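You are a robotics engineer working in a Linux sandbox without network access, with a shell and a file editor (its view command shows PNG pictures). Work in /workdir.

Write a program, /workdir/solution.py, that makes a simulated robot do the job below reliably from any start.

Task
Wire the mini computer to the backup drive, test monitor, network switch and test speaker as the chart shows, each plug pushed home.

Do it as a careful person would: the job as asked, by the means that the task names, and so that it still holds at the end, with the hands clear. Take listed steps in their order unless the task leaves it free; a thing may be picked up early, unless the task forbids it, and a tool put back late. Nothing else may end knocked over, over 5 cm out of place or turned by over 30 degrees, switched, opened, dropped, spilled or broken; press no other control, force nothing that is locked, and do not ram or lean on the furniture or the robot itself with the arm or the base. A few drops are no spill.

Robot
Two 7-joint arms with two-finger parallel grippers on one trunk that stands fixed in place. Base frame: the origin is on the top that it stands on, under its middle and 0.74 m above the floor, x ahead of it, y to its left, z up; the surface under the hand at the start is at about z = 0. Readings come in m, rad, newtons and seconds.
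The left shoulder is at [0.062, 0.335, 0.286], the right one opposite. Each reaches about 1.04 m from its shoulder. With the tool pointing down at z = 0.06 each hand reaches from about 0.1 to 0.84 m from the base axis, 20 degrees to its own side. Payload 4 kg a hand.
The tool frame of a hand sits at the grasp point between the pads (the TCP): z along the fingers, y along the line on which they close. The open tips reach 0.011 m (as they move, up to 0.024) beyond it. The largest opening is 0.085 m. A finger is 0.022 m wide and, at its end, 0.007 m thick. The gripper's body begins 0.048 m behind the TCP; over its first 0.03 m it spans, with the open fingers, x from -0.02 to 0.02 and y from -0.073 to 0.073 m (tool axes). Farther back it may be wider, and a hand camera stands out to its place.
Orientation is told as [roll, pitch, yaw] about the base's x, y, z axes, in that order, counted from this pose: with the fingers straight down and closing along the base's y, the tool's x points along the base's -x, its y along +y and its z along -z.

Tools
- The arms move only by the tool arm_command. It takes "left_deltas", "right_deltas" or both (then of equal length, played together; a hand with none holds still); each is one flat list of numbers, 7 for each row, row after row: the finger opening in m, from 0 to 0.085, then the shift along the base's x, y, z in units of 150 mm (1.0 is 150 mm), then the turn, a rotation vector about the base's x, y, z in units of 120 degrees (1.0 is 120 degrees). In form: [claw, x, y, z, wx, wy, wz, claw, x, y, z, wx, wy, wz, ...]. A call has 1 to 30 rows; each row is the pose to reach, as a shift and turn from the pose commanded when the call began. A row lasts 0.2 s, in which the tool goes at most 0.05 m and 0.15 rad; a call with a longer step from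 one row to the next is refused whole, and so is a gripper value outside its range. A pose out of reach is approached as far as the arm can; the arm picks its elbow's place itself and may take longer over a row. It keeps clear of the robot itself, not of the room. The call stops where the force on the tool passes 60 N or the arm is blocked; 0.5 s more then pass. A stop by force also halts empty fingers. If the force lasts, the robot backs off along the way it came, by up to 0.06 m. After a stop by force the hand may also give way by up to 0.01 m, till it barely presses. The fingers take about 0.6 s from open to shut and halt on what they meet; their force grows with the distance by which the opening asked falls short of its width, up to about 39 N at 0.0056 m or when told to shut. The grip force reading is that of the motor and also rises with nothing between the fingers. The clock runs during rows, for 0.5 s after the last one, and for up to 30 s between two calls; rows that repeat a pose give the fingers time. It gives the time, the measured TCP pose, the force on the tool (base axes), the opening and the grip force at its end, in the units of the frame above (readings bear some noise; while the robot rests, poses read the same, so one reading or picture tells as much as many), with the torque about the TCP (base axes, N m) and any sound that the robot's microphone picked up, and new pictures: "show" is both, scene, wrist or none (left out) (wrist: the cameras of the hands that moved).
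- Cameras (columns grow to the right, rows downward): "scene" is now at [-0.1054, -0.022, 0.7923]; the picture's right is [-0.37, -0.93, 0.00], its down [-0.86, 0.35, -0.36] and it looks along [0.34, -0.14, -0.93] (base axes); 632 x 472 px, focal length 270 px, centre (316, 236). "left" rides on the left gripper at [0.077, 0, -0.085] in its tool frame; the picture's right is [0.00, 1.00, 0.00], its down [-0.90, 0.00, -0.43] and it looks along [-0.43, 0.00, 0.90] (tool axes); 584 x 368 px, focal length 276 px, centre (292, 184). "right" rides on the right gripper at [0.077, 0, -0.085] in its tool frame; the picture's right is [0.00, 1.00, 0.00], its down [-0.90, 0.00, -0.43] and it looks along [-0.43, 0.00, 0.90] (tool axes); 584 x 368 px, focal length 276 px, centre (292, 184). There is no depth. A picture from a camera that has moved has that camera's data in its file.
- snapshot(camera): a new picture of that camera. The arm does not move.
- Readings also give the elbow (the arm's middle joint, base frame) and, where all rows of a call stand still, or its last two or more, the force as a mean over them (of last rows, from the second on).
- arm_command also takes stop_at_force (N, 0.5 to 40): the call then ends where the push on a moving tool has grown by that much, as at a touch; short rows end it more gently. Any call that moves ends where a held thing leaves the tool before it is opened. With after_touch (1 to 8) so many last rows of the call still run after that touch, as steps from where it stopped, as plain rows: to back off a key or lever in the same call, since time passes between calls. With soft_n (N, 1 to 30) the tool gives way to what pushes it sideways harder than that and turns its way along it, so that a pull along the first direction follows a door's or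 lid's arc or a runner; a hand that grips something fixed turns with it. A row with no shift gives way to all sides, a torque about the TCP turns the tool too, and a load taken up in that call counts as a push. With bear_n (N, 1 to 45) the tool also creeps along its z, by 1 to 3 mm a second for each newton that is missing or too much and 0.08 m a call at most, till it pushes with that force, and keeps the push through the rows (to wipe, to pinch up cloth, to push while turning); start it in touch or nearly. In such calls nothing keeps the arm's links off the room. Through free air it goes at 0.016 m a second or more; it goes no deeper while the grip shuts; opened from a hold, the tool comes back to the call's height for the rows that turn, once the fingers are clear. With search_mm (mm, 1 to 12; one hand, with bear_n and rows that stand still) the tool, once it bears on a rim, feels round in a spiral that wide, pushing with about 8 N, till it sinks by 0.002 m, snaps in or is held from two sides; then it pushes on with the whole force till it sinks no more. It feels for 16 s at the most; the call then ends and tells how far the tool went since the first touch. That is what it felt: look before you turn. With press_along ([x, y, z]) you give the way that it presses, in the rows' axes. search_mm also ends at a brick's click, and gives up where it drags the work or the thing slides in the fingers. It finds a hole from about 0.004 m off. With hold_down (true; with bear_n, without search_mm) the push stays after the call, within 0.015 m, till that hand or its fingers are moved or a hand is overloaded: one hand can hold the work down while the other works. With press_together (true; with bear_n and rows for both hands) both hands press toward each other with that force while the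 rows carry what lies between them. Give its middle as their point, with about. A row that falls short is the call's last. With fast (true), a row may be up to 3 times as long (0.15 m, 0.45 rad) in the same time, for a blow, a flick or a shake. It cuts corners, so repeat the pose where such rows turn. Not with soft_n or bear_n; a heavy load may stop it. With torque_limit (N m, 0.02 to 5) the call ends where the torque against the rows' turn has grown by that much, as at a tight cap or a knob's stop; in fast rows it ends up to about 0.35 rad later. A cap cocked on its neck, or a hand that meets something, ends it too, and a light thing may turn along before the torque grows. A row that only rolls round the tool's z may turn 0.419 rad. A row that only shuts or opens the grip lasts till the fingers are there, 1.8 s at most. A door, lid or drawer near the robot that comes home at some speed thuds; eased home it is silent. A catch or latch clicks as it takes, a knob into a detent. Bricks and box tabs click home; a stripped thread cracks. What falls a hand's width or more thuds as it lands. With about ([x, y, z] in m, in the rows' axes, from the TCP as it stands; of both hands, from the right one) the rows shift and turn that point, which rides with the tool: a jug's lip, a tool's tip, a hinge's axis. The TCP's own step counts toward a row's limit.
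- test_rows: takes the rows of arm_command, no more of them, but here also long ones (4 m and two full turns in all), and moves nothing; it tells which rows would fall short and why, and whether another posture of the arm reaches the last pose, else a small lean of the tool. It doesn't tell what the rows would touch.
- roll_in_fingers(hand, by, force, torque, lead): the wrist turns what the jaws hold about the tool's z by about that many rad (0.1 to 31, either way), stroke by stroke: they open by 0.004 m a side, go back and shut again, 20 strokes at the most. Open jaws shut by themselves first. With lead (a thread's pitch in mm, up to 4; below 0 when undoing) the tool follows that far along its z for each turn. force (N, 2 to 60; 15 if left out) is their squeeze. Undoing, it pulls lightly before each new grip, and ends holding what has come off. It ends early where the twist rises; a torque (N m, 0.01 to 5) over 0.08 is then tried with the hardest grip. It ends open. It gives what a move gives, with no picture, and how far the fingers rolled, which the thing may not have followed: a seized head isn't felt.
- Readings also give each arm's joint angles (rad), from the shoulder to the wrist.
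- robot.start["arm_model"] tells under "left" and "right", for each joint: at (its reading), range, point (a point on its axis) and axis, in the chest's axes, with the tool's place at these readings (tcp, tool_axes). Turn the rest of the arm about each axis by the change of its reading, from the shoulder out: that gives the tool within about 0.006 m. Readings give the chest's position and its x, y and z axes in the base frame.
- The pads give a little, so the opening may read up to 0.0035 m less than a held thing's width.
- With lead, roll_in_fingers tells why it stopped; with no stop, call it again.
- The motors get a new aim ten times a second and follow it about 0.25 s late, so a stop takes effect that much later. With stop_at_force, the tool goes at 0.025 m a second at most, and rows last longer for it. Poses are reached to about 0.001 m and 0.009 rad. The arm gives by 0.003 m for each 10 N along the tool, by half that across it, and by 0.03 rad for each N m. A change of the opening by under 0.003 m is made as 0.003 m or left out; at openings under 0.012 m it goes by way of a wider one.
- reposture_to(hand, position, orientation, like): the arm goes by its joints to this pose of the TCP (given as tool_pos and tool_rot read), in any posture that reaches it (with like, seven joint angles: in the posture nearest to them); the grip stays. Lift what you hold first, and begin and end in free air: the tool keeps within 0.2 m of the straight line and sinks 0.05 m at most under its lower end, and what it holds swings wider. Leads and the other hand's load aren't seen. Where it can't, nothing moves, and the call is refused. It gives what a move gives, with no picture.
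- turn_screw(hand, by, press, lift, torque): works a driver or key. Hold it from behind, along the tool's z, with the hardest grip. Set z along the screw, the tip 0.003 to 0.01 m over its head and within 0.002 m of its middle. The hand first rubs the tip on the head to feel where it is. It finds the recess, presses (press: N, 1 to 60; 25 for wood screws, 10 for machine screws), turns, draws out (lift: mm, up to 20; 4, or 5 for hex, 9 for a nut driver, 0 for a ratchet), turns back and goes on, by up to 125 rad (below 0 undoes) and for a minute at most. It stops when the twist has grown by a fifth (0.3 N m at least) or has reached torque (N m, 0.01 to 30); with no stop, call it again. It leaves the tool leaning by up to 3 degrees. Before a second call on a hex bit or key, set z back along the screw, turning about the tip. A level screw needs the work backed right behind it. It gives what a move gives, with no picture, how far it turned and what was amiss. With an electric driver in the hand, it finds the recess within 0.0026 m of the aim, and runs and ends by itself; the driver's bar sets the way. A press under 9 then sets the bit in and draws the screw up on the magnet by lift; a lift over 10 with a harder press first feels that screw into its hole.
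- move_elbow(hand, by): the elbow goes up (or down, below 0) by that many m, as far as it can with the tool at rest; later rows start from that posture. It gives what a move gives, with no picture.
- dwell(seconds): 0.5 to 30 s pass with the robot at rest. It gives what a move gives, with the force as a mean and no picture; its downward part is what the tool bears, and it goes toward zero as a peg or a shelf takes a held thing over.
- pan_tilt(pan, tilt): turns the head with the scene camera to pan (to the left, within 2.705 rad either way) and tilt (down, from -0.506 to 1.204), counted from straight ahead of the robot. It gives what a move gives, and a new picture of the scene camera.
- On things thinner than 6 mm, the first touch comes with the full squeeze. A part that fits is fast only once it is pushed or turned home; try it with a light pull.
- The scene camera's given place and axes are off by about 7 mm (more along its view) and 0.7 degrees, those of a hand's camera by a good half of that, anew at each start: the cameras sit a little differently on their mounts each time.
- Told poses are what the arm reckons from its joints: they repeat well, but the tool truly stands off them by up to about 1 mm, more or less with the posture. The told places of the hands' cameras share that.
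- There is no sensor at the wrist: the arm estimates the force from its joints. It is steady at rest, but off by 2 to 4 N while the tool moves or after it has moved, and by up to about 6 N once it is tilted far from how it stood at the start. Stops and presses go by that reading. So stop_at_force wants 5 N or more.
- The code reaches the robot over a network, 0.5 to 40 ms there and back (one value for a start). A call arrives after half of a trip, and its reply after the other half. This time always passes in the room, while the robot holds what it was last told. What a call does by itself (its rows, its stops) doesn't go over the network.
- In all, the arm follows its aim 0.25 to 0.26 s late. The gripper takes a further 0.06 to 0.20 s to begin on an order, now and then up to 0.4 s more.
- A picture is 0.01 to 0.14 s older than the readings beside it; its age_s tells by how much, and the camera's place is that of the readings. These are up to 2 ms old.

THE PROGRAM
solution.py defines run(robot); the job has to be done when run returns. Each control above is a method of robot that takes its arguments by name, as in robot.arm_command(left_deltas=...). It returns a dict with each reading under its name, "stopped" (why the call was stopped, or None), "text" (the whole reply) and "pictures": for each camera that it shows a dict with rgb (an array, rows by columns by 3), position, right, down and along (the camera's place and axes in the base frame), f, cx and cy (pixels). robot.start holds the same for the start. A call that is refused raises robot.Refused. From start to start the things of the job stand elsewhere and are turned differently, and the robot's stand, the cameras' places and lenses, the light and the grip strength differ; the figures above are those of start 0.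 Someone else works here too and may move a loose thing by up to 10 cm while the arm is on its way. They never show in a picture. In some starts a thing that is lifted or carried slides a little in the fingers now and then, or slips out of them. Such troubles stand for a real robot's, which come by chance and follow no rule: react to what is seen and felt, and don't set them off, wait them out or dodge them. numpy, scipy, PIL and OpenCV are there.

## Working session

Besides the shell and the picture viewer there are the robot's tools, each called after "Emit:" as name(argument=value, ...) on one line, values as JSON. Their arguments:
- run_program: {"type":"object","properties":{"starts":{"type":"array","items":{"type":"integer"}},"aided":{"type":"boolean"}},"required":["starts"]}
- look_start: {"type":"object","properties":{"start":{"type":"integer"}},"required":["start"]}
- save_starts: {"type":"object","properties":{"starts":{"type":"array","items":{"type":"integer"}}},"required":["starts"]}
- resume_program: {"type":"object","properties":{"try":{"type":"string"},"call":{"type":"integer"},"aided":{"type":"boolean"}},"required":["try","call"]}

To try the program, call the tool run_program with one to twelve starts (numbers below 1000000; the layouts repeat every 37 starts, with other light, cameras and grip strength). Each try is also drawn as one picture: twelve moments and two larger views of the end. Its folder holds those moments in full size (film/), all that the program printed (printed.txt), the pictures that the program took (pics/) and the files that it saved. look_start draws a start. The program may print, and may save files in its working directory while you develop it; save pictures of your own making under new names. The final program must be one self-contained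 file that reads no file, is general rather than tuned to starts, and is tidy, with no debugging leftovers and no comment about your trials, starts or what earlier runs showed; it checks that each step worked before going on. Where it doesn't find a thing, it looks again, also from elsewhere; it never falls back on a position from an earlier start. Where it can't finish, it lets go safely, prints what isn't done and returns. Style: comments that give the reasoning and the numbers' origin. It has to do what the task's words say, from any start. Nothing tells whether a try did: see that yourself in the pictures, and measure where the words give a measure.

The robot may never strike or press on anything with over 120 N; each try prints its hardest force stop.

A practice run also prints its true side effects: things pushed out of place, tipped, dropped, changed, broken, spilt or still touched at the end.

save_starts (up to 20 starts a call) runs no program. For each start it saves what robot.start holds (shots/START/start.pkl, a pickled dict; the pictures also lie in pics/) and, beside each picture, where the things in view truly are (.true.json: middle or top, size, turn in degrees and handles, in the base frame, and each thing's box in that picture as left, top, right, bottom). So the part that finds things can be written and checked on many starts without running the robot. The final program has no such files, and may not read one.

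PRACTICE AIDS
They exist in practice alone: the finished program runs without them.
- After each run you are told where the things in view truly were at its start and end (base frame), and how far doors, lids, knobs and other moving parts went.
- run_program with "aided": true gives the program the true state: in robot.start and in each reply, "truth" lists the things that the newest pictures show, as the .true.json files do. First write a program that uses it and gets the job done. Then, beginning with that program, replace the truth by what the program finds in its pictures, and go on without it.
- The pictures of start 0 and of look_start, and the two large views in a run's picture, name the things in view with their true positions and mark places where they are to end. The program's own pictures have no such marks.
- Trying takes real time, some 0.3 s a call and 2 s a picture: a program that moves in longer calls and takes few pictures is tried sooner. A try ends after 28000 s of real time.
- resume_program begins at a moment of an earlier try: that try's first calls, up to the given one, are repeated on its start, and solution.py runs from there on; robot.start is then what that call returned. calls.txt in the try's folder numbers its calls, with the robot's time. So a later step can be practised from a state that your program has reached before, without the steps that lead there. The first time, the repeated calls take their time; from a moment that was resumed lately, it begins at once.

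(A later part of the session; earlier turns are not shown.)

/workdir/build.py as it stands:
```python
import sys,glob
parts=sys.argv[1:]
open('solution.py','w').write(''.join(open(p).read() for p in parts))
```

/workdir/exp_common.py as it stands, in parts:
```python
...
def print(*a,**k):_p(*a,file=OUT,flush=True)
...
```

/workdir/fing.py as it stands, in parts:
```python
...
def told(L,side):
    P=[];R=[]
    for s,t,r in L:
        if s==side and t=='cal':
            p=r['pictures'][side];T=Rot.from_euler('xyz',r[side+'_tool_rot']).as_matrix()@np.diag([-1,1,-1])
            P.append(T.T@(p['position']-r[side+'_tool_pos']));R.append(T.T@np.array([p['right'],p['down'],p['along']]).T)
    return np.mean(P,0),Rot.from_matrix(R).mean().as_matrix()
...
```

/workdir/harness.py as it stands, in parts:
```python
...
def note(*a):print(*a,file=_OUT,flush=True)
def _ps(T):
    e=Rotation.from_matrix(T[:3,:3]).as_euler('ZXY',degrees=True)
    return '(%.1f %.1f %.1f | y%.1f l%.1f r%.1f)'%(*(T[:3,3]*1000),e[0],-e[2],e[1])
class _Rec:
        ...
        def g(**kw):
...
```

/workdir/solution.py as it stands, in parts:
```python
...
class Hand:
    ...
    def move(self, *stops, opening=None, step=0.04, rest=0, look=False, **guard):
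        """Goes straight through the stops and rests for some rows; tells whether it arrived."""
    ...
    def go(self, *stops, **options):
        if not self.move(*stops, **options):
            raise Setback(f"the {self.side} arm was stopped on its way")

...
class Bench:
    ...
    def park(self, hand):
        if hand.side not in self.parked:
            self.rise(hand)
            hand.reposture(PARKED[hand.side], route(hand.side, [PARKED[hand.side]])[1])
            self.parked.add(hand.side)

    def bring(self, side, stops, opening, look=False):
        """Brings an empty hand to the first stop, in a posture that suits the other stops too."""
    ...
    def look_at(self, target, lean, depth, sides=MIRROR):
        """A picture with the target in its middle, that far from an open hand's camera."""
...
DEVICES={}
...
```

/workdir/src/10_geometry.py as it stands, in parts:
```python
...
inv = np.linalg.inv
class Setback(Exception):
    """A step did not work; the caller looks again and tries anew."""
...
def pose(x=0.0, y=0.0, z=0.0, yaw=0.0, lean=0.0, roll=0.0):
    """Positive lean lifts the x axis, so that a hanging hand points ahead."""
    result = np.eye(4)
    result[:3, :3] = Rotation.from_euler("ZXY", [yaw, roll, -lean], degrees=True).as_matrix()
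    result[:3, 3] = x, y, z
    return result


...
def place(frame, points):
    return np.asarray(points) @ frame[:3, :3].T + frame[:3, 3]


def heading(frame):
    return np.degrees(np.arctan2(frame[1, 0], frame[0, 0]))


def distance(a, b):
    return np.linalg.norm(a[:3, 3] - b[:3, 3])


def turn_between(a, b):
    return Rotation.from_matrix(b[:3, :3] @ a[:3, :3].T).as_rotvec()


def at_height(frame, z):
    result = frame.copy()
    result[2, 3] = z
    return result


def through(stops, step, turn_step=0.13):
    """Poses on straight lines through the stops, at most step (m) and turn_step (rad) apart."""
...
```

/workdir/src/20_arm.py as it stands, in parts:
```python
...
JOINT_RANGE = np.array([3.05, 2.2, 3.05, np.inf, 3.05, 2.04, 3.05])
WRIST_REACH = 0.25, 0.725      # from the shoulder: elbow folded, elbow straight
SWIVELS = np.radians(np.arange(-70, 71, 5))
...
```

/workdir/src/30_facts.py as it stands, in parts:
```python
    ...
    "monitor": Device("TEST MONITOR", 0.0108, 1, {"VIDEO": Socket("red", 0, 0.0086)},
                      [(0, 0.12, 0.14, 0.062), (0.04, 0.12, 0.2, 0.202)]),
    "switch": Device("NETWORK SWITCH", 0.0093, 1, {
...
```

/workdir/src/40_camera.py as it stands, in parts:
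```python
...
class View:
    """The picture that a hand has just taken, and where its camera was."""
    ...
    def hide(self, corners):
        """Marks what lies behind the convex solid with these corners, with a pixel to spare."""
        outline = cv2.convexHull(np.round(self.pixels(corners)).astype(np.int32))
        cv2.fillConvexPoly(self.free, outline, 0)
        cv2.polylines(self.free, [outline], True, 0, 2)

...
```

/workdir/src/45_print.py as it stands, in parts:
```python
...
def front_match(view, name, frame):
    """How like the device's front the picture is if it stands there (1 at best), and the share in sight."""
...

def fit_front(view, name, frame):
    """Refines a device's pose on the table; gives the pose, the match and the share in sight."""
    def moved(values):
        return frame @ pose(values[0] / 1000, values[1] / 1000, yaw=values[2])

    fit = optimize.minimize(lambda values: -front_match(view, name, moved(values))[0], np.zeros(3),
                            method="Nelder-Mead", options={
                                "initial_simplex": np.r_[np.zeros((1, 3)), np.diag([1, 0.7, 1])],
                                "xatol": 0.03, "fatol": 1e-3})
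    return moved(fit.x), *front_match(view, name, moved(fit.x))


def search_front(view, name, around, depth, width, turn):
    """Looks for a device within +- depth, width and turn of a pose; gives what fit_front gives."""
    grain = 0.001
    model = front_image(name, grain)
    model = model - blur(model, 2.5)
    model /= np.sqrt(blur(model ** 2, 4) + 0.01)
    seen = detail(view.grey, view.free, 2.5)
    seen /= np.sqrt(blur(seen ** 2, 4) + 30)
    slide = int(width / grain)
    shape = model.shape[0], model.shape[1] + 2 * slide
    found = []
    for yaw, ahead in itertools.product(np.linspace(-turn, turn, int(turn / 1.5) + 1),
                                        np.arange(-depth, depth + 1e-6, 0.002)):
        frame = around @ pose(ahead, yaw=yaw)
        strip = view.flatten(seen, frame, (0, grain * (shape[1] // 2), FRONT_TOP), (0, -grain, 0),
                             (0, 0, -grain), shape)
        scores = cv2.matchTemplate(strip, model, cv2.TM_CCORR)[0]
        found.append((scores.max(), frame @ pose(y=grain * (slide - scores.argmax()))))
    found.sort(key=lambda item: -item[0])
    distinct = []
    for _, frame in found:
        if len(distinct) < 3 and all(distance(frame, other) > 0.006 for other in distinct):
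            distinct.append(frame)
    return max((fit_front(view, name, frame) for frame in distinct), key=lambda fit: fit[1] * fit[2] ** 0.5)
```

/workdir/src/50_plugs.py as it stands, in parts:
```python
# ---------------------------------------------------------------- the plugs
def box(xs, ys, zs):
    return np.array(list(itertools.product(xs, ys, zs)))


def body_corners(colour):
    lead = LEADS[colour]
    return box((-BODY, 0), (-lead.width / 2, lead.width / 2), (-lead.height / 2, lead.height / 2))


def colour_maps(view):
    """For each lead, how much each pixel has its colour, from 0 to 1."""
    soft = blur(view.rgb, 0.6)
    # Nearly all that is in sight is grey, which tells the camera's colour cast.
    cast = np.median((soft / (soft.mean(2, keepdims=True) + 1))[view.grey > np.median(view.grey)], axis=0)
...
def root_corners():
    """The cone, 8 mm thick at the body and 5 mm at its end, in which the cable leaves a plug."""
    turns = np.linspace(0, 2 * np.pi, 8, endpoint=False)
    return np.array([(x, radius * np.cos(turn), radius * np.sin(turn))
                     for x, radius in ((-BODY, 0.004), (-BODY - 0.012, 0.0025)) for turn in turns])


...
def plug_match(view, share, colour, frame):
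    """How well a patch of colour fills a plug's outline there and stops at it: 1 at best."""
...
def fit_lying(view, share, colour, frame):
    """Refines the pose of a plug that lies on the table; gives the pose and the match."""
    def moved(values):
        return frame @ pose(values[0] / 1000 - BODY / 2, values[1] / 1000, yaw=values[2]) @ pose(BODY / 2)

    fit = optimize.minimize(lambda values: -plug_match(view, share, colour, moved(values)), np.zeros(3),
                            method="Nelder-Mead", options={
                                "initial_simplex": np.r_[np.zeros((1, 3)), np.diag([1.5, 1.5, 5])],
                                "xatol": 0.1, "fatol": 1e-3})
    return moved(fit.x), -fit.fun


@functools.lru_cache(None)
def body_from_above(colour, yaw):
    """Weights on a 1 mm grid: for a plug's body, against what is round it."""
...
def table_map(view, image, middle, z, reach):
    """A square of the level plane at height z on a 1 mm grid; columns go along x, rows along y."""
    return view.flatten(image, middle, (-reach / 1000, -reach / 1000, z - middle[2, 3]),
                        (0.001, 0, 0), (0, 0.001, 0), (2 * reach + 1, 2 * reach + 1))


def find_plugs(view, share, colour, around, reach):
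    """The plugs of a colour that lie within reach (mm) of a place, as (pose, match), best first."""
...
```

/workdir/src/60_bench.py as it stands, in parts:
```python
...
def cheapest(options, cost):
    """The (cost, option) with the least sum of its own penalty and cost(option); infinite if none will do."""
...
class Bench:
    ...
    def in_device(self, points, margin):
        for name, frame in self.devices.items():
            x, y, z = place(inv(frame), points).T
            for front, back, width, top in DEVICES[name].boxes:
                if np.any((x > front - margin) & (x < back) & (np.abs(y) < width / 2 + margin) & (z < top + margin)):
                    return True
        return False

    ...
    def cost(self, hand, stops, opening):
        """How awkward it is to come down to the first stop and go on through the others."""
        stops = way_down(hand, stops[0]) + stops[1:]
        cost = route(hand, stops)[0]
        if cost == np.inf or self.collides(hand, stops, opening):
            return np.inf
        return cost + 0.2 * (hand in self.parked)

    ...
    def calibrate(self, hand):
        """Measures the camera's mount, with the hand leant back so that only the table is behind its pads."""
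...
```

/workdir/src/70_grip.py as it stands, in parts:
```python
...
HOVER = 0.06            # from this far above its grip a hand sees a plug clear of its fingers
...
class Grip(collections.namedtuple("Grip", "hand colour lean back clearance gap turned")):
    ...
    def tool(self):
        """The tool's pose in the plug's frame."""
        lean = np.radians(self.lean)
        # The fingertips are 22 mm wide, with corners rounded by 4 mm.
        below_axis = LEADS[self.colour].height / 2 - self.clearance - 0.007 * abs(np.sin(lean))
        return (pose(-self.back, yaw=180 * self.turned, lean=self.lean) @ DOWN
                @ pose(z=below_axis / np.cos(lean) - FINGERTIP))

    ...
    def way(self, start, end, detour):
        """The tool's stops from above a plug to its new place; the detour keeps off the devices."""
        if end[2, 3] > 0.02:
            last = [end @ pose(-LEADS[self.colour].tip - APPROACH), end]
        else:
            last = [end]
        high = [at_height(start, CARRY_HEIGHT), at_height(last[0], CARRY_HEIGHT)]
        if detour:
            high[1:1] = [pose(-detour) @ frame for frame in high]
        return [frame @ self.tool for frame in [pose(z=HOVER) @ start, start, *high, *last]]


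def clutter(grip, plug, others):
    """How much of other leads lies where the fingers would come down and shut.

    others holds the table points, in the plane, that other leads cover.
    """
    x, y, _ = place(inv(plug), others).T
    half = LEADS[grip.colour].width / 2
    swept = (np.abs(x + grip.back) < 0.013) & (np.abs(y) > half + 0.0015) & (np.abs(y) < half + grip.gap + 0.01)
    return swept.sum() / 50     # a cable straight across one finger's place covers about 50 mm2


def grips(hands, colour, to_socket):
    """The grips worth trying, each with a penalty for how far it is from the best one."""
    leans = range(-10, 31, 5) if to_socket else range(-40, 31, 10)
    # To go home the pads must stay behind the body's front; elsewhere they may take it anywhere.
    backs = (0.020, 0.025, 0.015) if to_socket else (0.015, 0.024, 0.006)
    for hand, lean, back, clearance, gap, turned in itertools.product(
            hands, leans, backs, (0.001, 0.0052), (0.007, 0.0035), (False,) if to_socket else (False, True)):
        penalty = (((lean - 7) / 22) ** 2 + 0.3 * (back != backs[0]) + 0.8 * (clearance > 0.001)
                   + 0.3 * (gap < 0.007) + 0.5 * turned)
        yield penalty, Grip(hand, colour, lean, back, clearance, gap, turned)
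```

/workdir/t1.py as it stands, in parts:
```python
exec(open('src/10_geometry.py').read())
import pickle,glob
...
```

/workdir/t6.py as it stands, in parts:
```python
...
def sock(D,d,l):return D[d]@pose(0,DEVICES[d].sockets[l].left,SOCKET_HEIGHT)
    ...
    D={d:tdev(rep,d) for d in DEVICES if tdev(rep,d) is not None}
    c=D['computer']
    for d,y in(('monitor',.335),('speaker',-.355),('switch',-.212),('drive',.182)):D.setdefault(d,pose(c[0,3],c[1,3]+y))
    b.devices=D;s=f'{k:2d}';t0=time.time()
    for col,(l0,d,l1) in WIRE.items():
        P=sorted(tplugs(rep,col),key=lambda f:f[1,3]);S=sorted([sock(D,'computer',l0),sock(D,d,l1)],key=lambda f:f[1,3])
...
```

View /workdir/v/a.png

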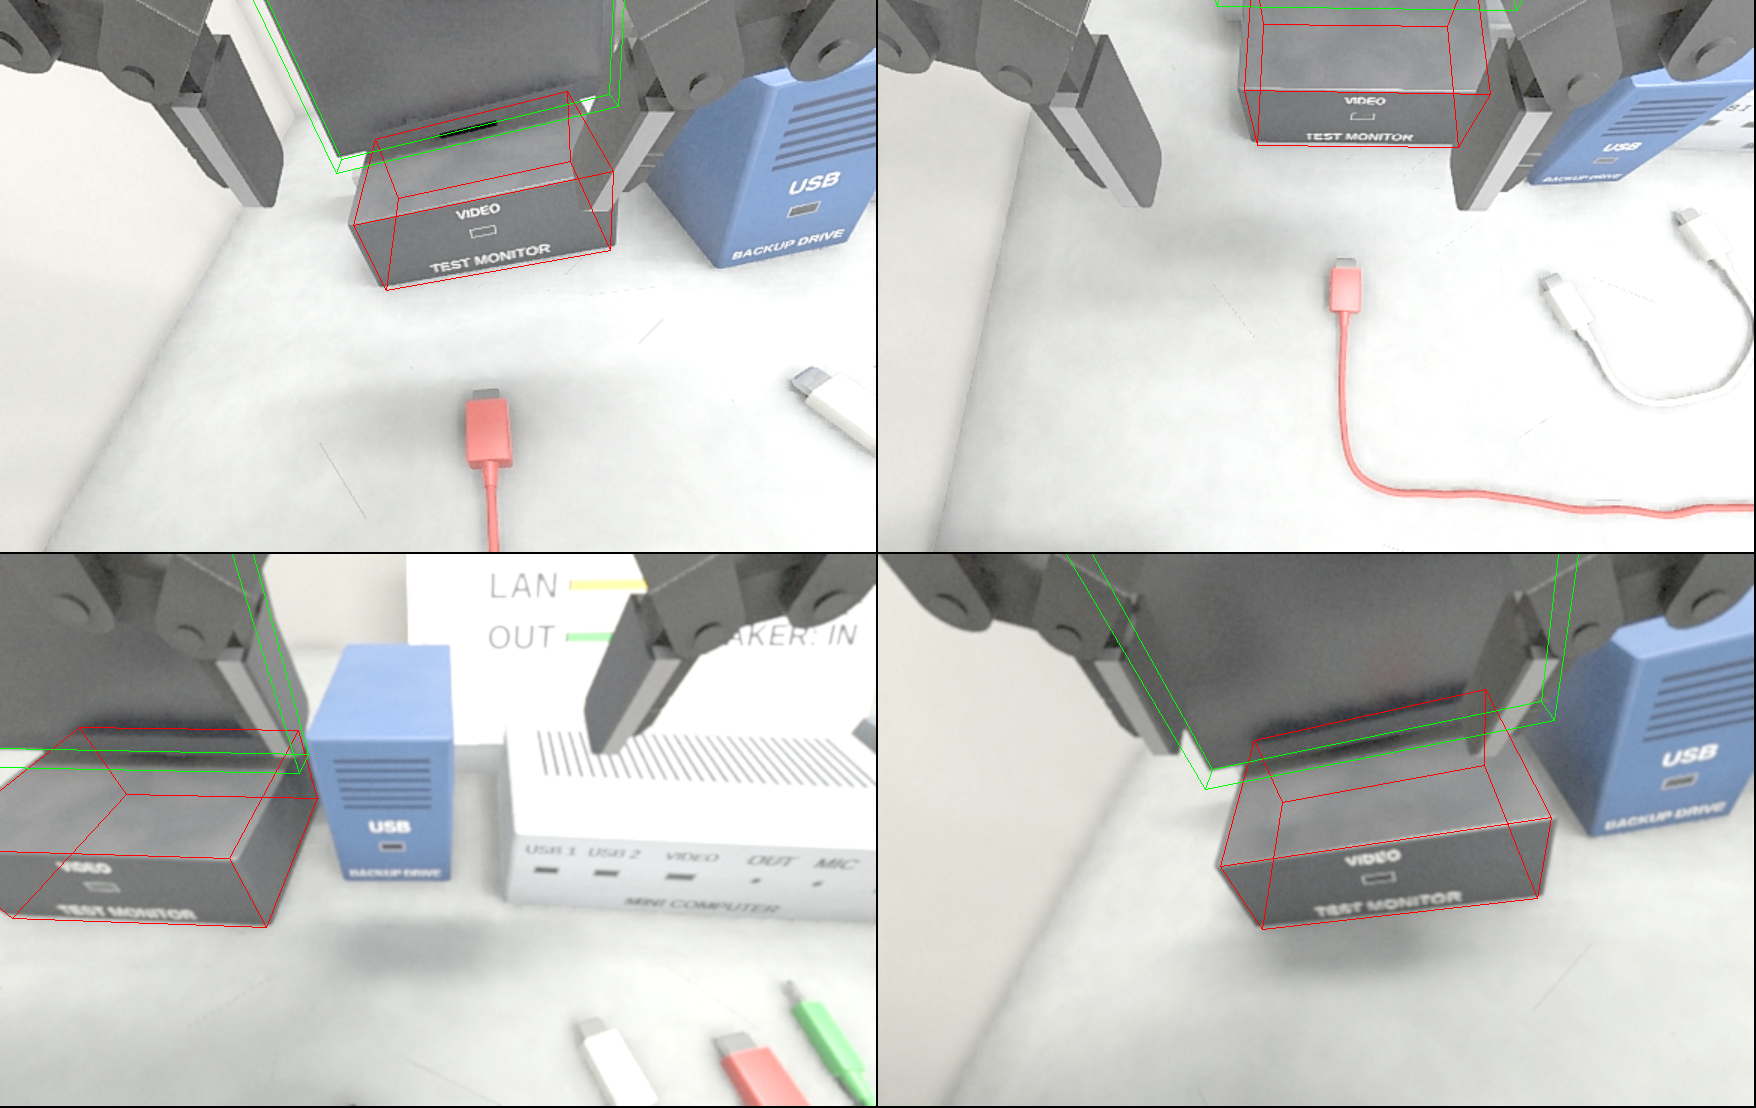

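```bash
cd /workdir && sed -i 's/\[(0, 0.12, 0.14, 0.062), (0.04, 0.12, 0.2, 0.202)\]/[(0, 0.12, 0.164, 0.062), (0.07, 0.12, 0.2, 0.202)]/' src/30_facts.py && sed -i 's/WRIST_REACH = 0.25, 0.725 /WRIST_REACH = 0.248, 0.725/' src/20_arm.py && python3 - <<'E'
s=open('t6.py').read()
s=s.replace("""    c=D['computer']
    for d,y in(('monitor',.335),('speaker',-.355),('switch',-.212),('drive',.182)):D.setdefault(d,pose(c[0,3],c[1,3]+y))""","""    N={'monitor':.335,'speaker':-.355,'switch':-.212,'drive':.182,'computer':0}
    x=max(f[0,3] for f in D.values());y0=np.median([f[1,3]-N[d] for d,f in D.items()])
    for d,y in N.items():D.setdefault(d,pose(x,y0+y))""")
open('t6.py','w').write(s)
E
python3 t6.py
```

```text
 0 | w l  5 b20 0.1 | w r  5 b20 0.2 | r l  5 b20 0.0 | r l-10 b20 1.8 | y l  5 b20 0.0 | y l  5 b20 0.0 | g   STAGE    | g l  5 b20 0.0 3s
 1 | w l  5 b20 0.1 | w r 20 b20 0.4 | r l  5 b20 0.1 | r l -5 b20 1.8 | y l  5 b20 0.1 | y l  5 b20 0.1 | g l 15 b20 0.6 | g l  5 b20 0.1 1s
 2 | w r  5 b20 0.1 | w r 25 b20 0.8 | r l  5 b20 0.1 | r l  5 b20 0.8 | y l  5 b20 0.1 | y l  5 b20 0.1 | g l 15 b20 R-15 0.9 | g l  5 b20 0.1 2s
 3 | w r  5 b20 0.1 | w r 25 b20 0.8 | r l  5 b20 0.1 | r l  0 b20 1.0 | y l  5 b20 0.1 | y l  5 b20 0.1 | g   STAGE    | g l  5 b20 0.1 4s
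 4 | w l  5 b20 0.1 | w l  5 b20 0.1 | r l  5 b20 0.0 | r l  5 b20 0.9 | y r-10 b20 1.3 | y l  5 b20 0.1 | g   STAGE    | g l  5 b20 0.0 2s
 5 | w r  5 b20 0.1 | w l  5 b20 0.7 | r l  5 b20 0.1 | r l  0 b20 1.0 | y l  5 b20 0.1 | y l  5 b20 0.1 | g   STAGE    | g l  5 b20 0.1 2s
 6 | w l  5 b20 0.1 | w l  5 b20 0.4 | r l  5 b20 0.1 | r   STAGE    | y l  5 b20 0.1 | y l  5 b20 0.1 | g   STAGE    | g l  5 b20 0.1 3s
 7 | w l  5 b20 0.1 | w l  5 b20 0.4 | r l  5 b20 0.1 | r l  0 b20 0.9 | y l  5 b20 0.1 | y l  5 b20 0.1 | g l 20 b20 0.8 | g l  5 b20 0.1 1s
 8 | w l  5 b20 0.1 | w l  5 b20 0.4 | r l  5 b20 0.1 | r l  0 b20 1.0 | y l  5 b20 0.1 | y l  5 b20 0.1 | g l 15 b20 0.5 | g l  5 b20 0.1 1s
 9 | w l  5 b20 0.1 | w l  5 b20 0.1 | r l  5 b20 0.0 | r l  0 b20 0.4 | y r  0 b20 0.6 | y l  5 b20 0.0 | g r 10 b25 0.7 | g l  5 b20 0.0 1s
10 | w l  5 b20 0.1 | w r 15 b20 0.2 | r l  5 b20 0.1 | r l  0 b20 0.9 | y l  5 b20 0.1 | y l  5 b20 0.0 | g   STAGE    | g l  5 b20 0.1 3s
11 | w l  5 b20 0.1 | w l  5 b20 0.1 | r l  5 b20 0.1 | r r 15 b20 0.3 | y   STAGE    | y l  5 b20 0.0 | g   STAGE    | g l  5 b20 0.0 2s
12 | w l  5 b20 0.1 | w l  5 b20 0.1 | r l  5 b20 0.1 | r r 25 b20 0.8 | y l 10 b20 0.3 | y l  5 b20 0.0 | g   STAGE    | g l  5 b20 0.0 3s
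13 | w l  5 b20 0.1 | w r 20 b20 0.4 | r l  5 b20 0.1 | r l-10 b20 1.8 | y l  5 b20 0.1 | y l  5 b20 0.1 | g   STAGE    | g l  5 b20 0.1 3s
14 | w l  5 b20 0.1 | w l  5 b20 0.1 | r r  5 b20 0.1 | r l  0 b20 1.1 | y l  5 b20 0.1 | y l  5 b20 0.1 | g l 20 b20 0.9 | g r  5 b20 0.1 1s
15 | w l  5 b20 0.1 | w r  5 b20 0.2 | r l  5 b20 0.1 | r   STAGE    | y l 10 b20 0.3 | y l  5 b20 0.0 | g   STAGE    | g l  5 b20 0.0 2s
16 | w r  5 b20 0.1 | w r 20 b25 0.7 | r r  5 b20 0.1 | r l-10 b20 1.4 | y l  5 b20 0.1 | y l  5 b20 0.1 | g   STAGE    | g l  5 b20 0.1 3s
17 | w l  5 b20 0.0 | w r  5 b20 0.1 | r l  5 b20 0.0 | r l  0 b20 0.4 | y l 15 b20 0.5 | y l  5 b20 0.0 | g r 10 b25 0.9 | g l  5 b20 0.0 1s
18 | w l  5 b20 0.1 | w l  0 b25 0.6 | r l  5 b20 0.1 | r l-10 b20 1.7 | y l  5 b20 0.1 | y l  5 b20 0.1 | g   STAGE    | g l  5 b20 0.1 3s
19 | w l  5 b20 0.1 | w l  5 b20 0.1 | r l  5 b20 0.1 | r l-10 b20 1.7 | y l  5 b20 0.1 | y l  5 b20 0.1 | g l 15 b20 R-15 0.8 | g r  5 b20 0.1 2s
```

```bash
cd /workdir && python3 - <<'E'
s=open('t6.py').read()
a=s.index("    for col,(l0,d,l1)")
s=s[:a]+'''    for col,d,l in(('green','speaker','IN'),('yellow','switch','3'),('red','monitor','VIDEO')):
        so=sock(D,d,l);s+=' | %s %.0f %.0f %.0f'%(d[:3],so[0,3]*1000,so[1,3]*1000,heading(so))
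        for rolls in([0],[-15,15,-30,30]) if col=='green' else ([0],):
            opts=[(pen+(r/30)**2,(g,r)) for pen,g in grips(b.hands,col,True) if g.gap>.005 and g.clearance<.002 for r in rolls]
            cst,o=cheapest(opts,lambda o:b.cost(o[0].hand,o[0].way(so,so@pose(roll=o[1]),0)[-3:],o[0].opening))
            s+=' '+(f'[{o[0].hand.side[0]}{o[0].lean:3d} b{o[0].back*1000:.0f}{" R%d"%o[1] if o[1] else ""} {cst:.1f}]' if o else '[ NONE ]')
    print(s)
'''
open('t8.py','w').write(s)
E
python3 t8.py
```

```text
 0 | spe 388 -391 -11 [l 25 b20 1.1] [l 20 b20 R-15 0.6] | swi 368 -269 -1 [l  5 b20 0.0] | mon 394 290 0 [l  5 b20 1.0]
 1 | spe 385 -369 -8 [l 20 b20 0.7] [l 15 b20 R-15 0.4] | swi 398 -229 0 [l  5 b20 0.1] | mon 398 334 0 [l  0 b15 0.5]
 2 | spe 389 -362 6 [ NONE ] [l 15 b20 R-15 0.5] | swi 382 -231 4 [l  5 b20 0.1] | mon 398 333 0 [l  5 b20 1.1]
 3 | spe 397 -362 -2 [l 25 b20 1.1] [l 20 b20 R-15 0.7] | swi 369 -239 0 [l  5 b20 0.1] | mon 398 334 0 [l  0 b15 0.5]
 4 | spe 376 -455 -11 [ NONE ] [r 10 b25 R15 0.8] | swi 380 -345 10 [r  0 b20 0.2] | mon 386 224 0 [l  5 b20 0.2]
 5 | spe 388 -361 7 [ NONE ] [l 15 b20 R-15 0.4] | swi 389 -221 1 [l  5 b20 0.1] | mon 398 334 0 [l  0 b15 0.5]
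 6 | spe 398 -356 0 [l 25 b20 1.1] [l 15 b20 R-15 0.4] | swi 398 -229 0 [l  5 b20 0.1] | mon 398 334 0 [l  0 b15 0.5]
 7 | spe 385 -348 -4 [l 15 b20 0.5] [l 15 b20 R-15 0.4] | swi 380 -226 1 [l  5 b20 0.1] | mon 398 334 0 [l  0 b15 0.5]
 8 | spe 398 -341 -2 [l 15 b20 0.5] [l 15 b20 R-15 0.4] | swi 398 -229 0 [l  5 b20 0.1] | mon 398 336 0 [l  0 b15 0.5]
 9 | spe 388 -501 -3 [r 15 b20 0.5] [r 15 b20 R15 0.5] | swi 393 -384 0 [r  5 b20 0.7] | mon 393 179 0 [l  5 b20 0.1]
10 | spe 390 -355 -1 [l 20 b20 0.9] [l 15 b20 R-15 0.4] | swi 398 -228 0 [l  5 b20 0.0] | mon 386 338 1 [l  5 b20 1.1]
11 | spe 330 -507 -5 [ NONE ] [r 15 b20 R15 0.5] | swi 348 -380 0 [r  0 b20 1.0] | mon 348 183 0 [l  5 b20 0.1]
12 | spe 388 -441 -7 [r 10 b25 1.4] [r 15 b20 R15 0.7] | swi 398 -329 0 [l 15 b20 0.4] | mon 398 233 0 [l  5 b20 0.2]
13 | spe 381 -356 -9 [l 15 b20 0.4] [l 15 b20 R-15 0.4] | swi 390 -237 4 [l  5 b20 0.1] | mon 389 330 0 [l  5 b20 1.1]
14 | spe 396 -357 1 [l 25 b20 1.3] [l 20 b20 R-15 0.7] | swi 375 -236 -2 [l  5 b20 0.1] | mon 398 334 0 [l  0 b15 0.5]
15 | spe 340 -461 3 [ NONE ] [r 15 b20 R15 0.5] | swi 348 -331 0 [l 10 b20 0.2] | mon 348 232 0 [r 15 b20 0.3]
16 | spe 398 -345 0 [l 20 b20 0.7] [l 15 b20 R-15 0.4] | swi 392 -217 -6 [l  5 b20 0.1] | mon 379 351 -9 [l  0 b20 0.8]
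17 | spe 387 -451 -6 [r 10 b25 1.3] [r 15 b20 R15 0.7] | swi 390 -332 8 [r  5 b20 0.8] | mon 398 232 0 [l  5 b20 0.2]
18 | spe 391 -359 -5 [l 20 b20 0.7] [l 15 b20 R-15 0.4] | swi 391 -220 1 [l  5 b20 0.1] | mon 398 334 0 [l  0 b15 0.5]
19 | spe 398 -358 0 [l 25 b20 1.2] [l 15 b20 R-15 0.4] | swi 391 -233 2 [l  5 b20 0.1] | mon 398 334 0 [l  0 b15 0.5]
```

```bash
cd /workdir && python3 - <<'E'
s=open('src/45_print.py').read()
a=s.index('def fit_front');b=s.index('def search_front')
s=s[:a]+'''def fit_front(view, name, frame, left=0.0, trust=0.0):
    """Refines a device's pose on the table; gives the pose, the match and the share in sight.

    It is turned about a point left of its middle; trust is what a degree of turn costs.
    """
    def moved(values):
        return frame @ pose(values[0] / 1000, left + values[1] / 1000, yaw=values[2]) @ pose(y=-left)

    values, _ = minimize(lambda v: trust * v[2] ** 2 - front_match(view, name, moved(v))[0], [1, 0.7, 1], 0.03)
    return moved(values), *front_match(view, name, moved(values))


'''+s[b:]
s=s.replace('''def search_front(view, name, around, depth, width, turn):''','''def search_front(view, name, around, depth, width, turn, **prior):''').replace("fit_front(view, name, frame) for frame in distinct","fit_front(view, name, frame, **prior) for frame in distinct")
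open('src/45_print.py','w').write(s)
s=open('src/50_plugs.py').read()
a=s.index('    fit = optimize.minimize');b=s.index('@functools.lru_cache(None)\ndef body_from')
s=s[:a]+'''    values, cost = minimize(lambda v: -plug_match(view, share, colour, moved(v)), [1.5, 1.5, 5], 0.1)
    return moved(values), -cost


'''+s[b:]
a=s.index('def box(');b=s.index('def body_corners')
s=s[:a]+s[b:]
open('src/50_plugs.py','w').write(s)
s=open('src/10_geometry.py').read()
s+='''def box(xs, ys, zs):
    return np.array(list(itertools.product(xs, ys, zs)))


def minimize(cost, steps, tolerance):
    """The values near zero at which cost is least, and that cost; steps are the first ones tried."""
    simplex = np.r_[np.zeros((1, len(steps))), np.diag(steps)]
    fit = optimize.minimize(cost, simplex[0], method="Nelder-Mead",
                            options={"initial_simplex": simplex, "xatol": tolerance, "fatol": 1e-3})
    return fit.x, fit.fun


'''
open('src/10_geometry.py','w').write(s)
s=open('src/70_grip.py').read()
a=s.index('def clutter');b=s.index('def grips')
s=s[:a]+s[b:]
s=s.replace('''        return [frame @ self.tool for frame in [pose(z=HOVER) @ start, start, *high, *last]]
''','''        return [frame @ self.tool for frame in [pose(z=HOVER) @ start, start, *high, *last]]

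    def crowding(self, plug, covered):
        """How many cables' worth of the covered table points (1 mm apart) lie in the fingers' way."""
        x, y, _ = place(inv(plug), covered).T
        aside = np.abs(y) - LEADS[self.colour].width / 2
        swept = (np.abs(x + self.back) < 0.013) & (aside > 0.002) & (aside < self.gap + 0.009)
        # High fingertips pass over cables that lie on the table, but not over hanging ones.
        return swept.sum() / 50 * (0.3 if self.clearance > 0.004 else 1)
''')
open('src/70_grip.py','w').write(s)
E
cat > src/80_job.py <<'E'
# ------------------------------------------------------------------ the job
FOUND_FRONT = 0.45      # a front matches by 0.6 or more, other print by 0.3 at most
FOUND_PLUG = 0.55       # a plug in full sight matches by 0.65 or more, a bend of cable by 0.4
TABLE, TABLE_REACH = pose(0.25, -0.08), 600     # the square (mm) of table that is mapped

End = collections.namedtuple("End", "device label")


def colour_of(end):
    return DEVICES[end.device].sockets[end.label].lead


class Wiring(Bench):
    def __init__(self, robot):
        super().__init__(robot)
        self.loose = {colour: [] for colour in LEADS}
        self.cover = np.zeros((2 * TABLE_REACH + 1,) * 2, np.float32)   # where leads lie
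        self.seated = []
        self.ends = []

    def socket(self, end):
        return self.devices[end.device] @ pose(0, DEVICES[end.device].sockets[end.label].left, SOCKET_HEIGHT)

    # ---- finding things

    def find_devices(self):
        """Looks along the row until all fronts are found; later rounds look from elsewhere."""
        rounds = [(0.37, 20, 0.26, (0.22, 0.0, -0.2, -0.42)), (0.33, 10, 0.3, (-0.5, -0.3, -0.1, 0.1, 0.3)),
                  (0.42, 25, 0.3, (0.35, 0.15, -0.05, -0.25, -0.45))]
        for x, lean, depth, ys in rounds:
            matches = dict.fromkeys(self.devices, np.inf)
            for y in ys:
                if len(self.devices) == len(DEVICES) and min(matches.values()) > 0.6:
                    return
                view = self.look_at(pose(x, y, 0.03), lean, depth)
                for name in DEVICES:
                    if matches.get(name, 0) < 0.6:
                        frame, match, share = search_front(view, name, pose(x, y), 0.08, 0.2, 18)
                        if match > FOUND_FRONT and share > 0.5 and match * share > matches.get(name, 0):
                            self.devices[name], matches[name] = frame, match * share
        if len(self.devices) < len(DEVICES):
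            raise Setback("not found: " + ", ".join(name for name in DEVICES if name not in self.devices))

    def hide_known(self, view):
        for name, frame in self.devices.items():
            for front, back, width, top in DEVICES[name].boxes:
                view.hide(place(frame, box((front - 0.002, back + 0.1), (-width / 2 - 0.004, width / 2 + 0.004),
                                           (0, top + 0.003))))
        for end in self.seated:
            view.hide(place(self.socket(end), np.r_[body_corners(colour_of(end)), root_corners()]))

    def on_table(self, frame):
        """Whether a place lies before the row of devices, rather than on the next table."""
        ys = [device[1, 3] for device in self.devices.values()]
        return min(ys) - 0.18 < frame[1, 3] < max(ys) + 0.2

    def scan(self, target, lean=-15, least=FOUND_PLUG):
        """Looks down on a place and notes the loose plugs and the cables round it."""
        view = self.look_at(at_height(target, 0), lean, 0.27)
        self.hide_known(view)
        shares = colour_maps(view)
        sight = table_map(view, view.free, TABLE, 0.004, TABLE_REACH) > 0.9
        covered = table_map(view, np.max(list(shares.values()), axis=0), TABLE, 0.004, TABLE_REACH)
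        self.cover[sight] = covered[sight]
        for colour, share in shares.items():
            found = [frame for frame, match in find_plugs(view, share, colour, target, 170)
                     if match > least and self.on_table(frame)]
            unseen = [frame for frame in self.loose[colour]
                      if all(distance(frame, new) > 0.025 for new in found) and distance(frame, target) > 0.1]
            self.loose[colour] = (found + unseen)[:self.missing(colour)]

    def missing(self, colour):
        return 2 - sum(colour_of(end) == colour for end in self.seated)

    def sweep(self, colours):
        """Looks all over the table, from several sides, until the loose plugs of these colours are known."""
        ys = [device[1, 3] for device in self.devices.values()]
        rounds = [(0.29, -15, FOUND_PLUG), (0.33, 10, FOUND_PLUG), (0.18, -25, FOUND_PLUG), (0.28, -5, 0.42)]
        for number, (x, lean, least) in enumerate(rounds):
            for y in np.linspace(min(ys) + 0.03, max(ys) - 0.03, 4 + number % 2)[::1 if number % 2 == 0 else -1]:
                if all(len(self.loose[colour]) == self.missing(colour) for colour in colours):
                    return
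                self.scan(pose(x, y), lean, least)
        if any(len(self.loose[colour]) < self.missing(colour) for colour in colours):
            raise Setback("a plug is nowhere to be seen")

    def plug_for(self, end):
        """Of a lead's loose plugs, the left one goes to the left socket."""
        colour = colour_of(end)
        ends = sorted((other for other in self.ends if colour_of(other) == colour and other not in self.seated),
                      key=lambda other: self.socket(other)[1, 3])
        return sorted(self.loose[colour], key=lambda frame: frame[1, 3])[ends.index(end)]

    def locate(self, end):
        """The plug for an end, freshly seen from straight above."""
        colour = colour_of(end)
        for _ in range(3):
            self.sweep([colour])
            expected = self.plug_for(end)
            self.scan(pose(*(expected @ pose(-BODY / 2))[:2, 3]))
            self.sweep([colour])
            if distance(self.plug_for(end), expected) < 0.04:
                break
        return self.plug_for(end)

    # ---- planning

    def next_end(self, waiting):
        """The first end whose cable will not hang over a plug of another lead that is still loose."""
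        def buries(end):
            inverse = inv(self.socket(end))
            spots = [place(inverse @ frame, [-BODY / 2, 0, 0]) for colour, frames in self.loose.items()
                     for frame in frames if colour != colour_of(end)]
            return sum(max(0.0, 1 + x / 0.14) for x, y, _ in spots if abs(y) < 0.028)

        return min(waiting, key=buries)

    def covered(self):
        rows, columns = np.nonzero(self.cover > 0.5)
        return np.c_[columns - TABLE_REACH, rows - TABLE_REACH, 0 * rows] / 1000 + TABLE[:3, 3]

    def way_cost(self, grip, start, target, detour):
        way = grip.way(start, target, detour)
        noses = [tool @ inv(grip.tool) @ pose(LEADS[grip.colour].tip) for tool in through(way[2:-1], 0.01)]
        if self.in_device(np.array(noses)[:, :3, 3], 0.008):
            return np.inf
        return self.cost(grip.hand, way, grip.opening)

    def best_way(self, colour, plug, targets, covered):
        """The cost of the best way from a plug's place to a target, and (grip, plug, target, detour)."""
        covered = covered[np.hypot(*(covered[:, :2] - plug[:2, 3]).T) < 0.06]
        options = [(penalty + 4 * grip.crowding(plug, covered) + extra + 10 * detour, (grip, plug, target, detour))
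                   for penalty, grip in grips(self.hands, colour, targets[0][1][2, 3] > 0.02)
                   for extra, target in targets for detour in (0, 0.04)]
        known = {}

        def cost(option):
            # Clearance and gap hardly change what the arm can reach.
            grip, _, target, detour = option
            key = grip._replace(clearance=0.001, gap=0.007), id(target), detour
            if key not in known:
                known[key] = self.way_cost(key[0], plug, target, detour)
            return known[key]

        return cheapest(options, cost)

    def plan(self, end, plug):
        """Straight into the socket where an arm can do that; else first to a better place on the table."""
        colour, socket, covered = colour_of(end), self.socket(end), self.covered()
        # The audio plug is round, so the hand may lean sideways about it.
        rolls = (0, -15, 15) if colour == "green" else (0,)
        sockets = [((roll / 15) ** 2, socket @ pose(roll=roll)) for roll in rolls]
        least, best = self.best_way(colour, plug, sockets, covered)
        if least < 3:
            return best
        x, y, _ = place(inv(plug), covered).T
        covered = covered[(np.abs(x + 0.03) > 0.04) | (np.abs(y) > LEADS[colour].width / 2 + 0.004)]
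        for spot in self.spots(end, plug, covered)[:60]:
            onward, _ = self.best_way(colour, spot, sockets, covered)
            if onward < min(least, 2.2):
                there, way = self.best_way(colour, plug, [(0, spot)], self.covered())
                if way is not None and there + onward < least + 2:
                    return way
        if best is None:
            raise Setback("no arm can take the plug to its socket")
        return best

    def spots(self, end, plug, covered):
        """Free places to lay a plug down, nearest first, that do not stretch its lead."""
        colour, socket = colour_of(end), self.socket(end)
        other = next(other for other in self.ends if colour_of(other) == colour and other != end)
        length = max(distance(self.socket(other), plug), distance(self.socket(other), socket)) + 0.02
        spots = []
        for x, y, yaw in itertools.product(np.arange(0.20, 0.38, 0.025), np.arange(-0.2, 0.21, 0.03), (0, -35, 35)):
            spot = pose(x, socket[1, 3] + y, LEADS[colour].height / 2, yaw=yaw)
            along, aside, _ = place(inv(spot), covered).T
            crowded = np.sum((np.abs(along + 0.015) < 0.03) & (np.abs(aside) < 0.03))
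            if (self.on_table(spot) and distance(spot, self.socket(other)) < length
                    and not self.in_device(place(spot, [[0.025, 0, 0]]), 0.015)):
                spots.append((distance(spot, plug) + distance(spot, socket) + abs(yaw) / 1000 + crowded / 2000, spot))
        return [spot for _, spot in sorted(spots, key=lambda item: item[0])]

    # ---- handling

    def pick(self, grip, plug, target, detour):
        """Takes a plug from the table; gives its pose in the tool frame."""
        hand, colour = grip.hand, grip.colour
        view = self.bring(hand, grip.way(plug, target, detour), grip.opening)
        self.hide_known(view)
        found = find_plugs(view, colour_maps(view)[colour], colour, plug @ pose(-BODY / 2), 20)
        if not found or found[0][1] < 0.42 or np.linalg.norm(turn_between(plug, found[0][0])) > 0.3:
            raise Setback("the plug is no longer where it was")
        plug = found[0][0]
        hand.go(pose(z=0.02) @ plug @ grip.tool)
        hand.go(plug @ grip.tool, step=0.01, rest=1, stop_at_force=12)
        hand.move(opening=0, rest=4, look=True)
        if abs(hand.opening - LEADS[colour].width) > 0.0015:
            raise Setback("the fingers did not shut on the plug alone")
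        held = inv(hand.at) @ plug
        return inv(grip.tool) @ pose(x=held[:3, 3] @ grip.tool[0, :3] + grip.tool[0, 3], z=plug[2, 3] + grip.tool[2, 3] - hand.at[2, 3])

    def release(self, hand, colour):
        hand.move(hand.at, opening=LEADS[colour].width + 0.008, rest=3)
        hand.move(pose(z=0.05) @ hand.told)

    def connect(self, end):
        colour = colour_of(end)
        plug = self.locate(end)
        grip, plug, target, detour = self.plan(end, plug)
        hand = grip.hand
        try:
            held = self.pick(grip, plug, target, detour)
            way = grip.way(hand.at @ held, target, detour)
            hand.go(way[2], step=0.02, look=True)
            if target[2, 3] < 0.02:
                hand.go(*way[3:-1], pose(z=0.01) @ target @ inv(held), step=0.025)
                hand.move(pose(z=0.0005) @ target @ inv(held), stop_at_force=10)
                self.loose[colour] = [frame for frame in self.loose[colour] if frame is not plug] + [target]
            else:
                hand.go(*way[3:-1], step=0.025, rest=2, look=True)
                self.insert(hand, end, held @ inv(inv(self.socket(end)) @ target))
                self.seated.append(end)
                self.loose[colour] = [frame for frame in self.loose[colour] if frame is not plug]
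        finally:
            self.release(hand, colour)


E
cat > exp_a.py <<'E'
def _insert(self,hand,end,held):
    colour=colour_of(end);tip=LEADS[colour].tip
    view=View(hand);lead=LEADS[colour]
    view.hide(place(hand.at@held,box((-BODY-.06,tip),(-lead.width/2,lead.width/2),(-lead.height/2,lead.height/2))))
    old=self.socket(end)
    f,m,sh=search_front(view,end.device,self.devices[end.device],.006,.006,0,left=DEVICES[end.device].sockets[end.label].left,trust=.005)
    note('FRONT',end,_ps(inv(self.devices[end.device])@f),m,sh)
    if m<.4:raise Setback('front')
    self.devices[end.device]=f;so=self.socket(end)
    _LOG[-1][3].update(tag='approach',held=held,end=tuple(end),socket=so)
    hand.go(so@pose(-tip-.002,0,.0003)@inv(held),rest=2,look=True);_LOG[-1][3].update(tag='near',held=held,end=tuple(end),socket=so)
    F0=hand.force;prof=[]
    for d in np.arange(-tip,.022,.002):
        hand.move(so@pose(d,0,.0003)@inv(held))
        e=(inv(so)@hand.at@held)[:3,3]*1000;F=(hand.force-F0)@so[:3,:3]
        prof.append('%.1f:%.0f%s'%(e[0],-F[0],'S' if 'snap' in hand.reply['text'] else ''))
        if -F[0]>24 or e[0]>2:break
    note('PROF',end,' '.join(prof),e.round(1),F.round(0))
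    hand.move(hand.at,rest=2,look=True);_LOG[-1][3].update(tag='home',held=held,end=tuple(end),socket=so)
    if e[0]<-tip/2:
        hand.move(so@pose(-tip-.015)@inv(held));hand.move(at_height(hand.told@held,.012)@pose(-.02)@inv(held),stop_at_force=10)
        raise Setback('blocked')
Wiring.insert=_insert
def _tag(cls,name,fn):
    f=getattr(cls,name)
    def g(self,*a,**k):
        r=f(self,*a,**k);fn(self,r,*a,**k);return r
    setattr(cls,name,g)
def _cal(self,r,hand):
    for e in _LOG[-4:]:
        if e[3]['pictures'] and abs(e[3][hand.side+'_tool_pos'][2]-.09)<.003:e[3]['tag']='cal'
_tag(Bench,'calibrate',_cal)
_tag(Wiring,'scan',lambda s,r,*a,**k:(_LOG[-1][3].update(tag='scan'),note('SCAN',{c:[_ps(f)[:-14] for f in v] for c,v in s.loose.items()})))
_tag(Wiring,'plan',lambda s,r,end,plug:note('PLAN',end,r[0].hand.side,tuple(r[0])[1:],_ps(r[1]),'->',_ps(r[2]),r[3]))
_tag(Wiring,'pick',lambda s,r,grip,*a:(_LOG[-1][3].update(tag='grip',held=r,colour=grip.colour),note('HELD',_ps(grip.tool@r))))
def run(robot):
    w=Wiring(robot)
    for h in w.hands[::-1]:w.calibrate(h)
    w.find_devices();note('DEV',{n:_ps(f) for n,f in w.devices.items()})
    w.ends=[End(*e) for e in (('computer','USB 2'),('drive','USB'),('computer','VIDEO'),('monitor','VIDEO'),('computer','LAN'),('switch','3'),('computer','OUT'),('speaker','IN'))]
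    w.sweep(LEADS);tries=collections.Counter()
    while True:
        waiting=[e for e in w.ends if e not in w.seated and tries[e]<3]
        if not waiting:break
        e=w.next_end(waiting);tries[e]+=1
        try:w.connect(e)
        except Setback as s:note('SETBACK',e,s)
    for n in DEVICES:
        w.look_at(w.devices[n]@pose(-.01,0,.036),10,.2);_LOG[-1][3].update(tag='final',device=n)
    for h in w.hands:w.park(h)
    print('seated',len(w.seated))
E
python3 build.py src/[1-8]*.py exp_a.py harness.py; python3 -c "exec(open('solution.py').read())"
```

```text
(no output)
```

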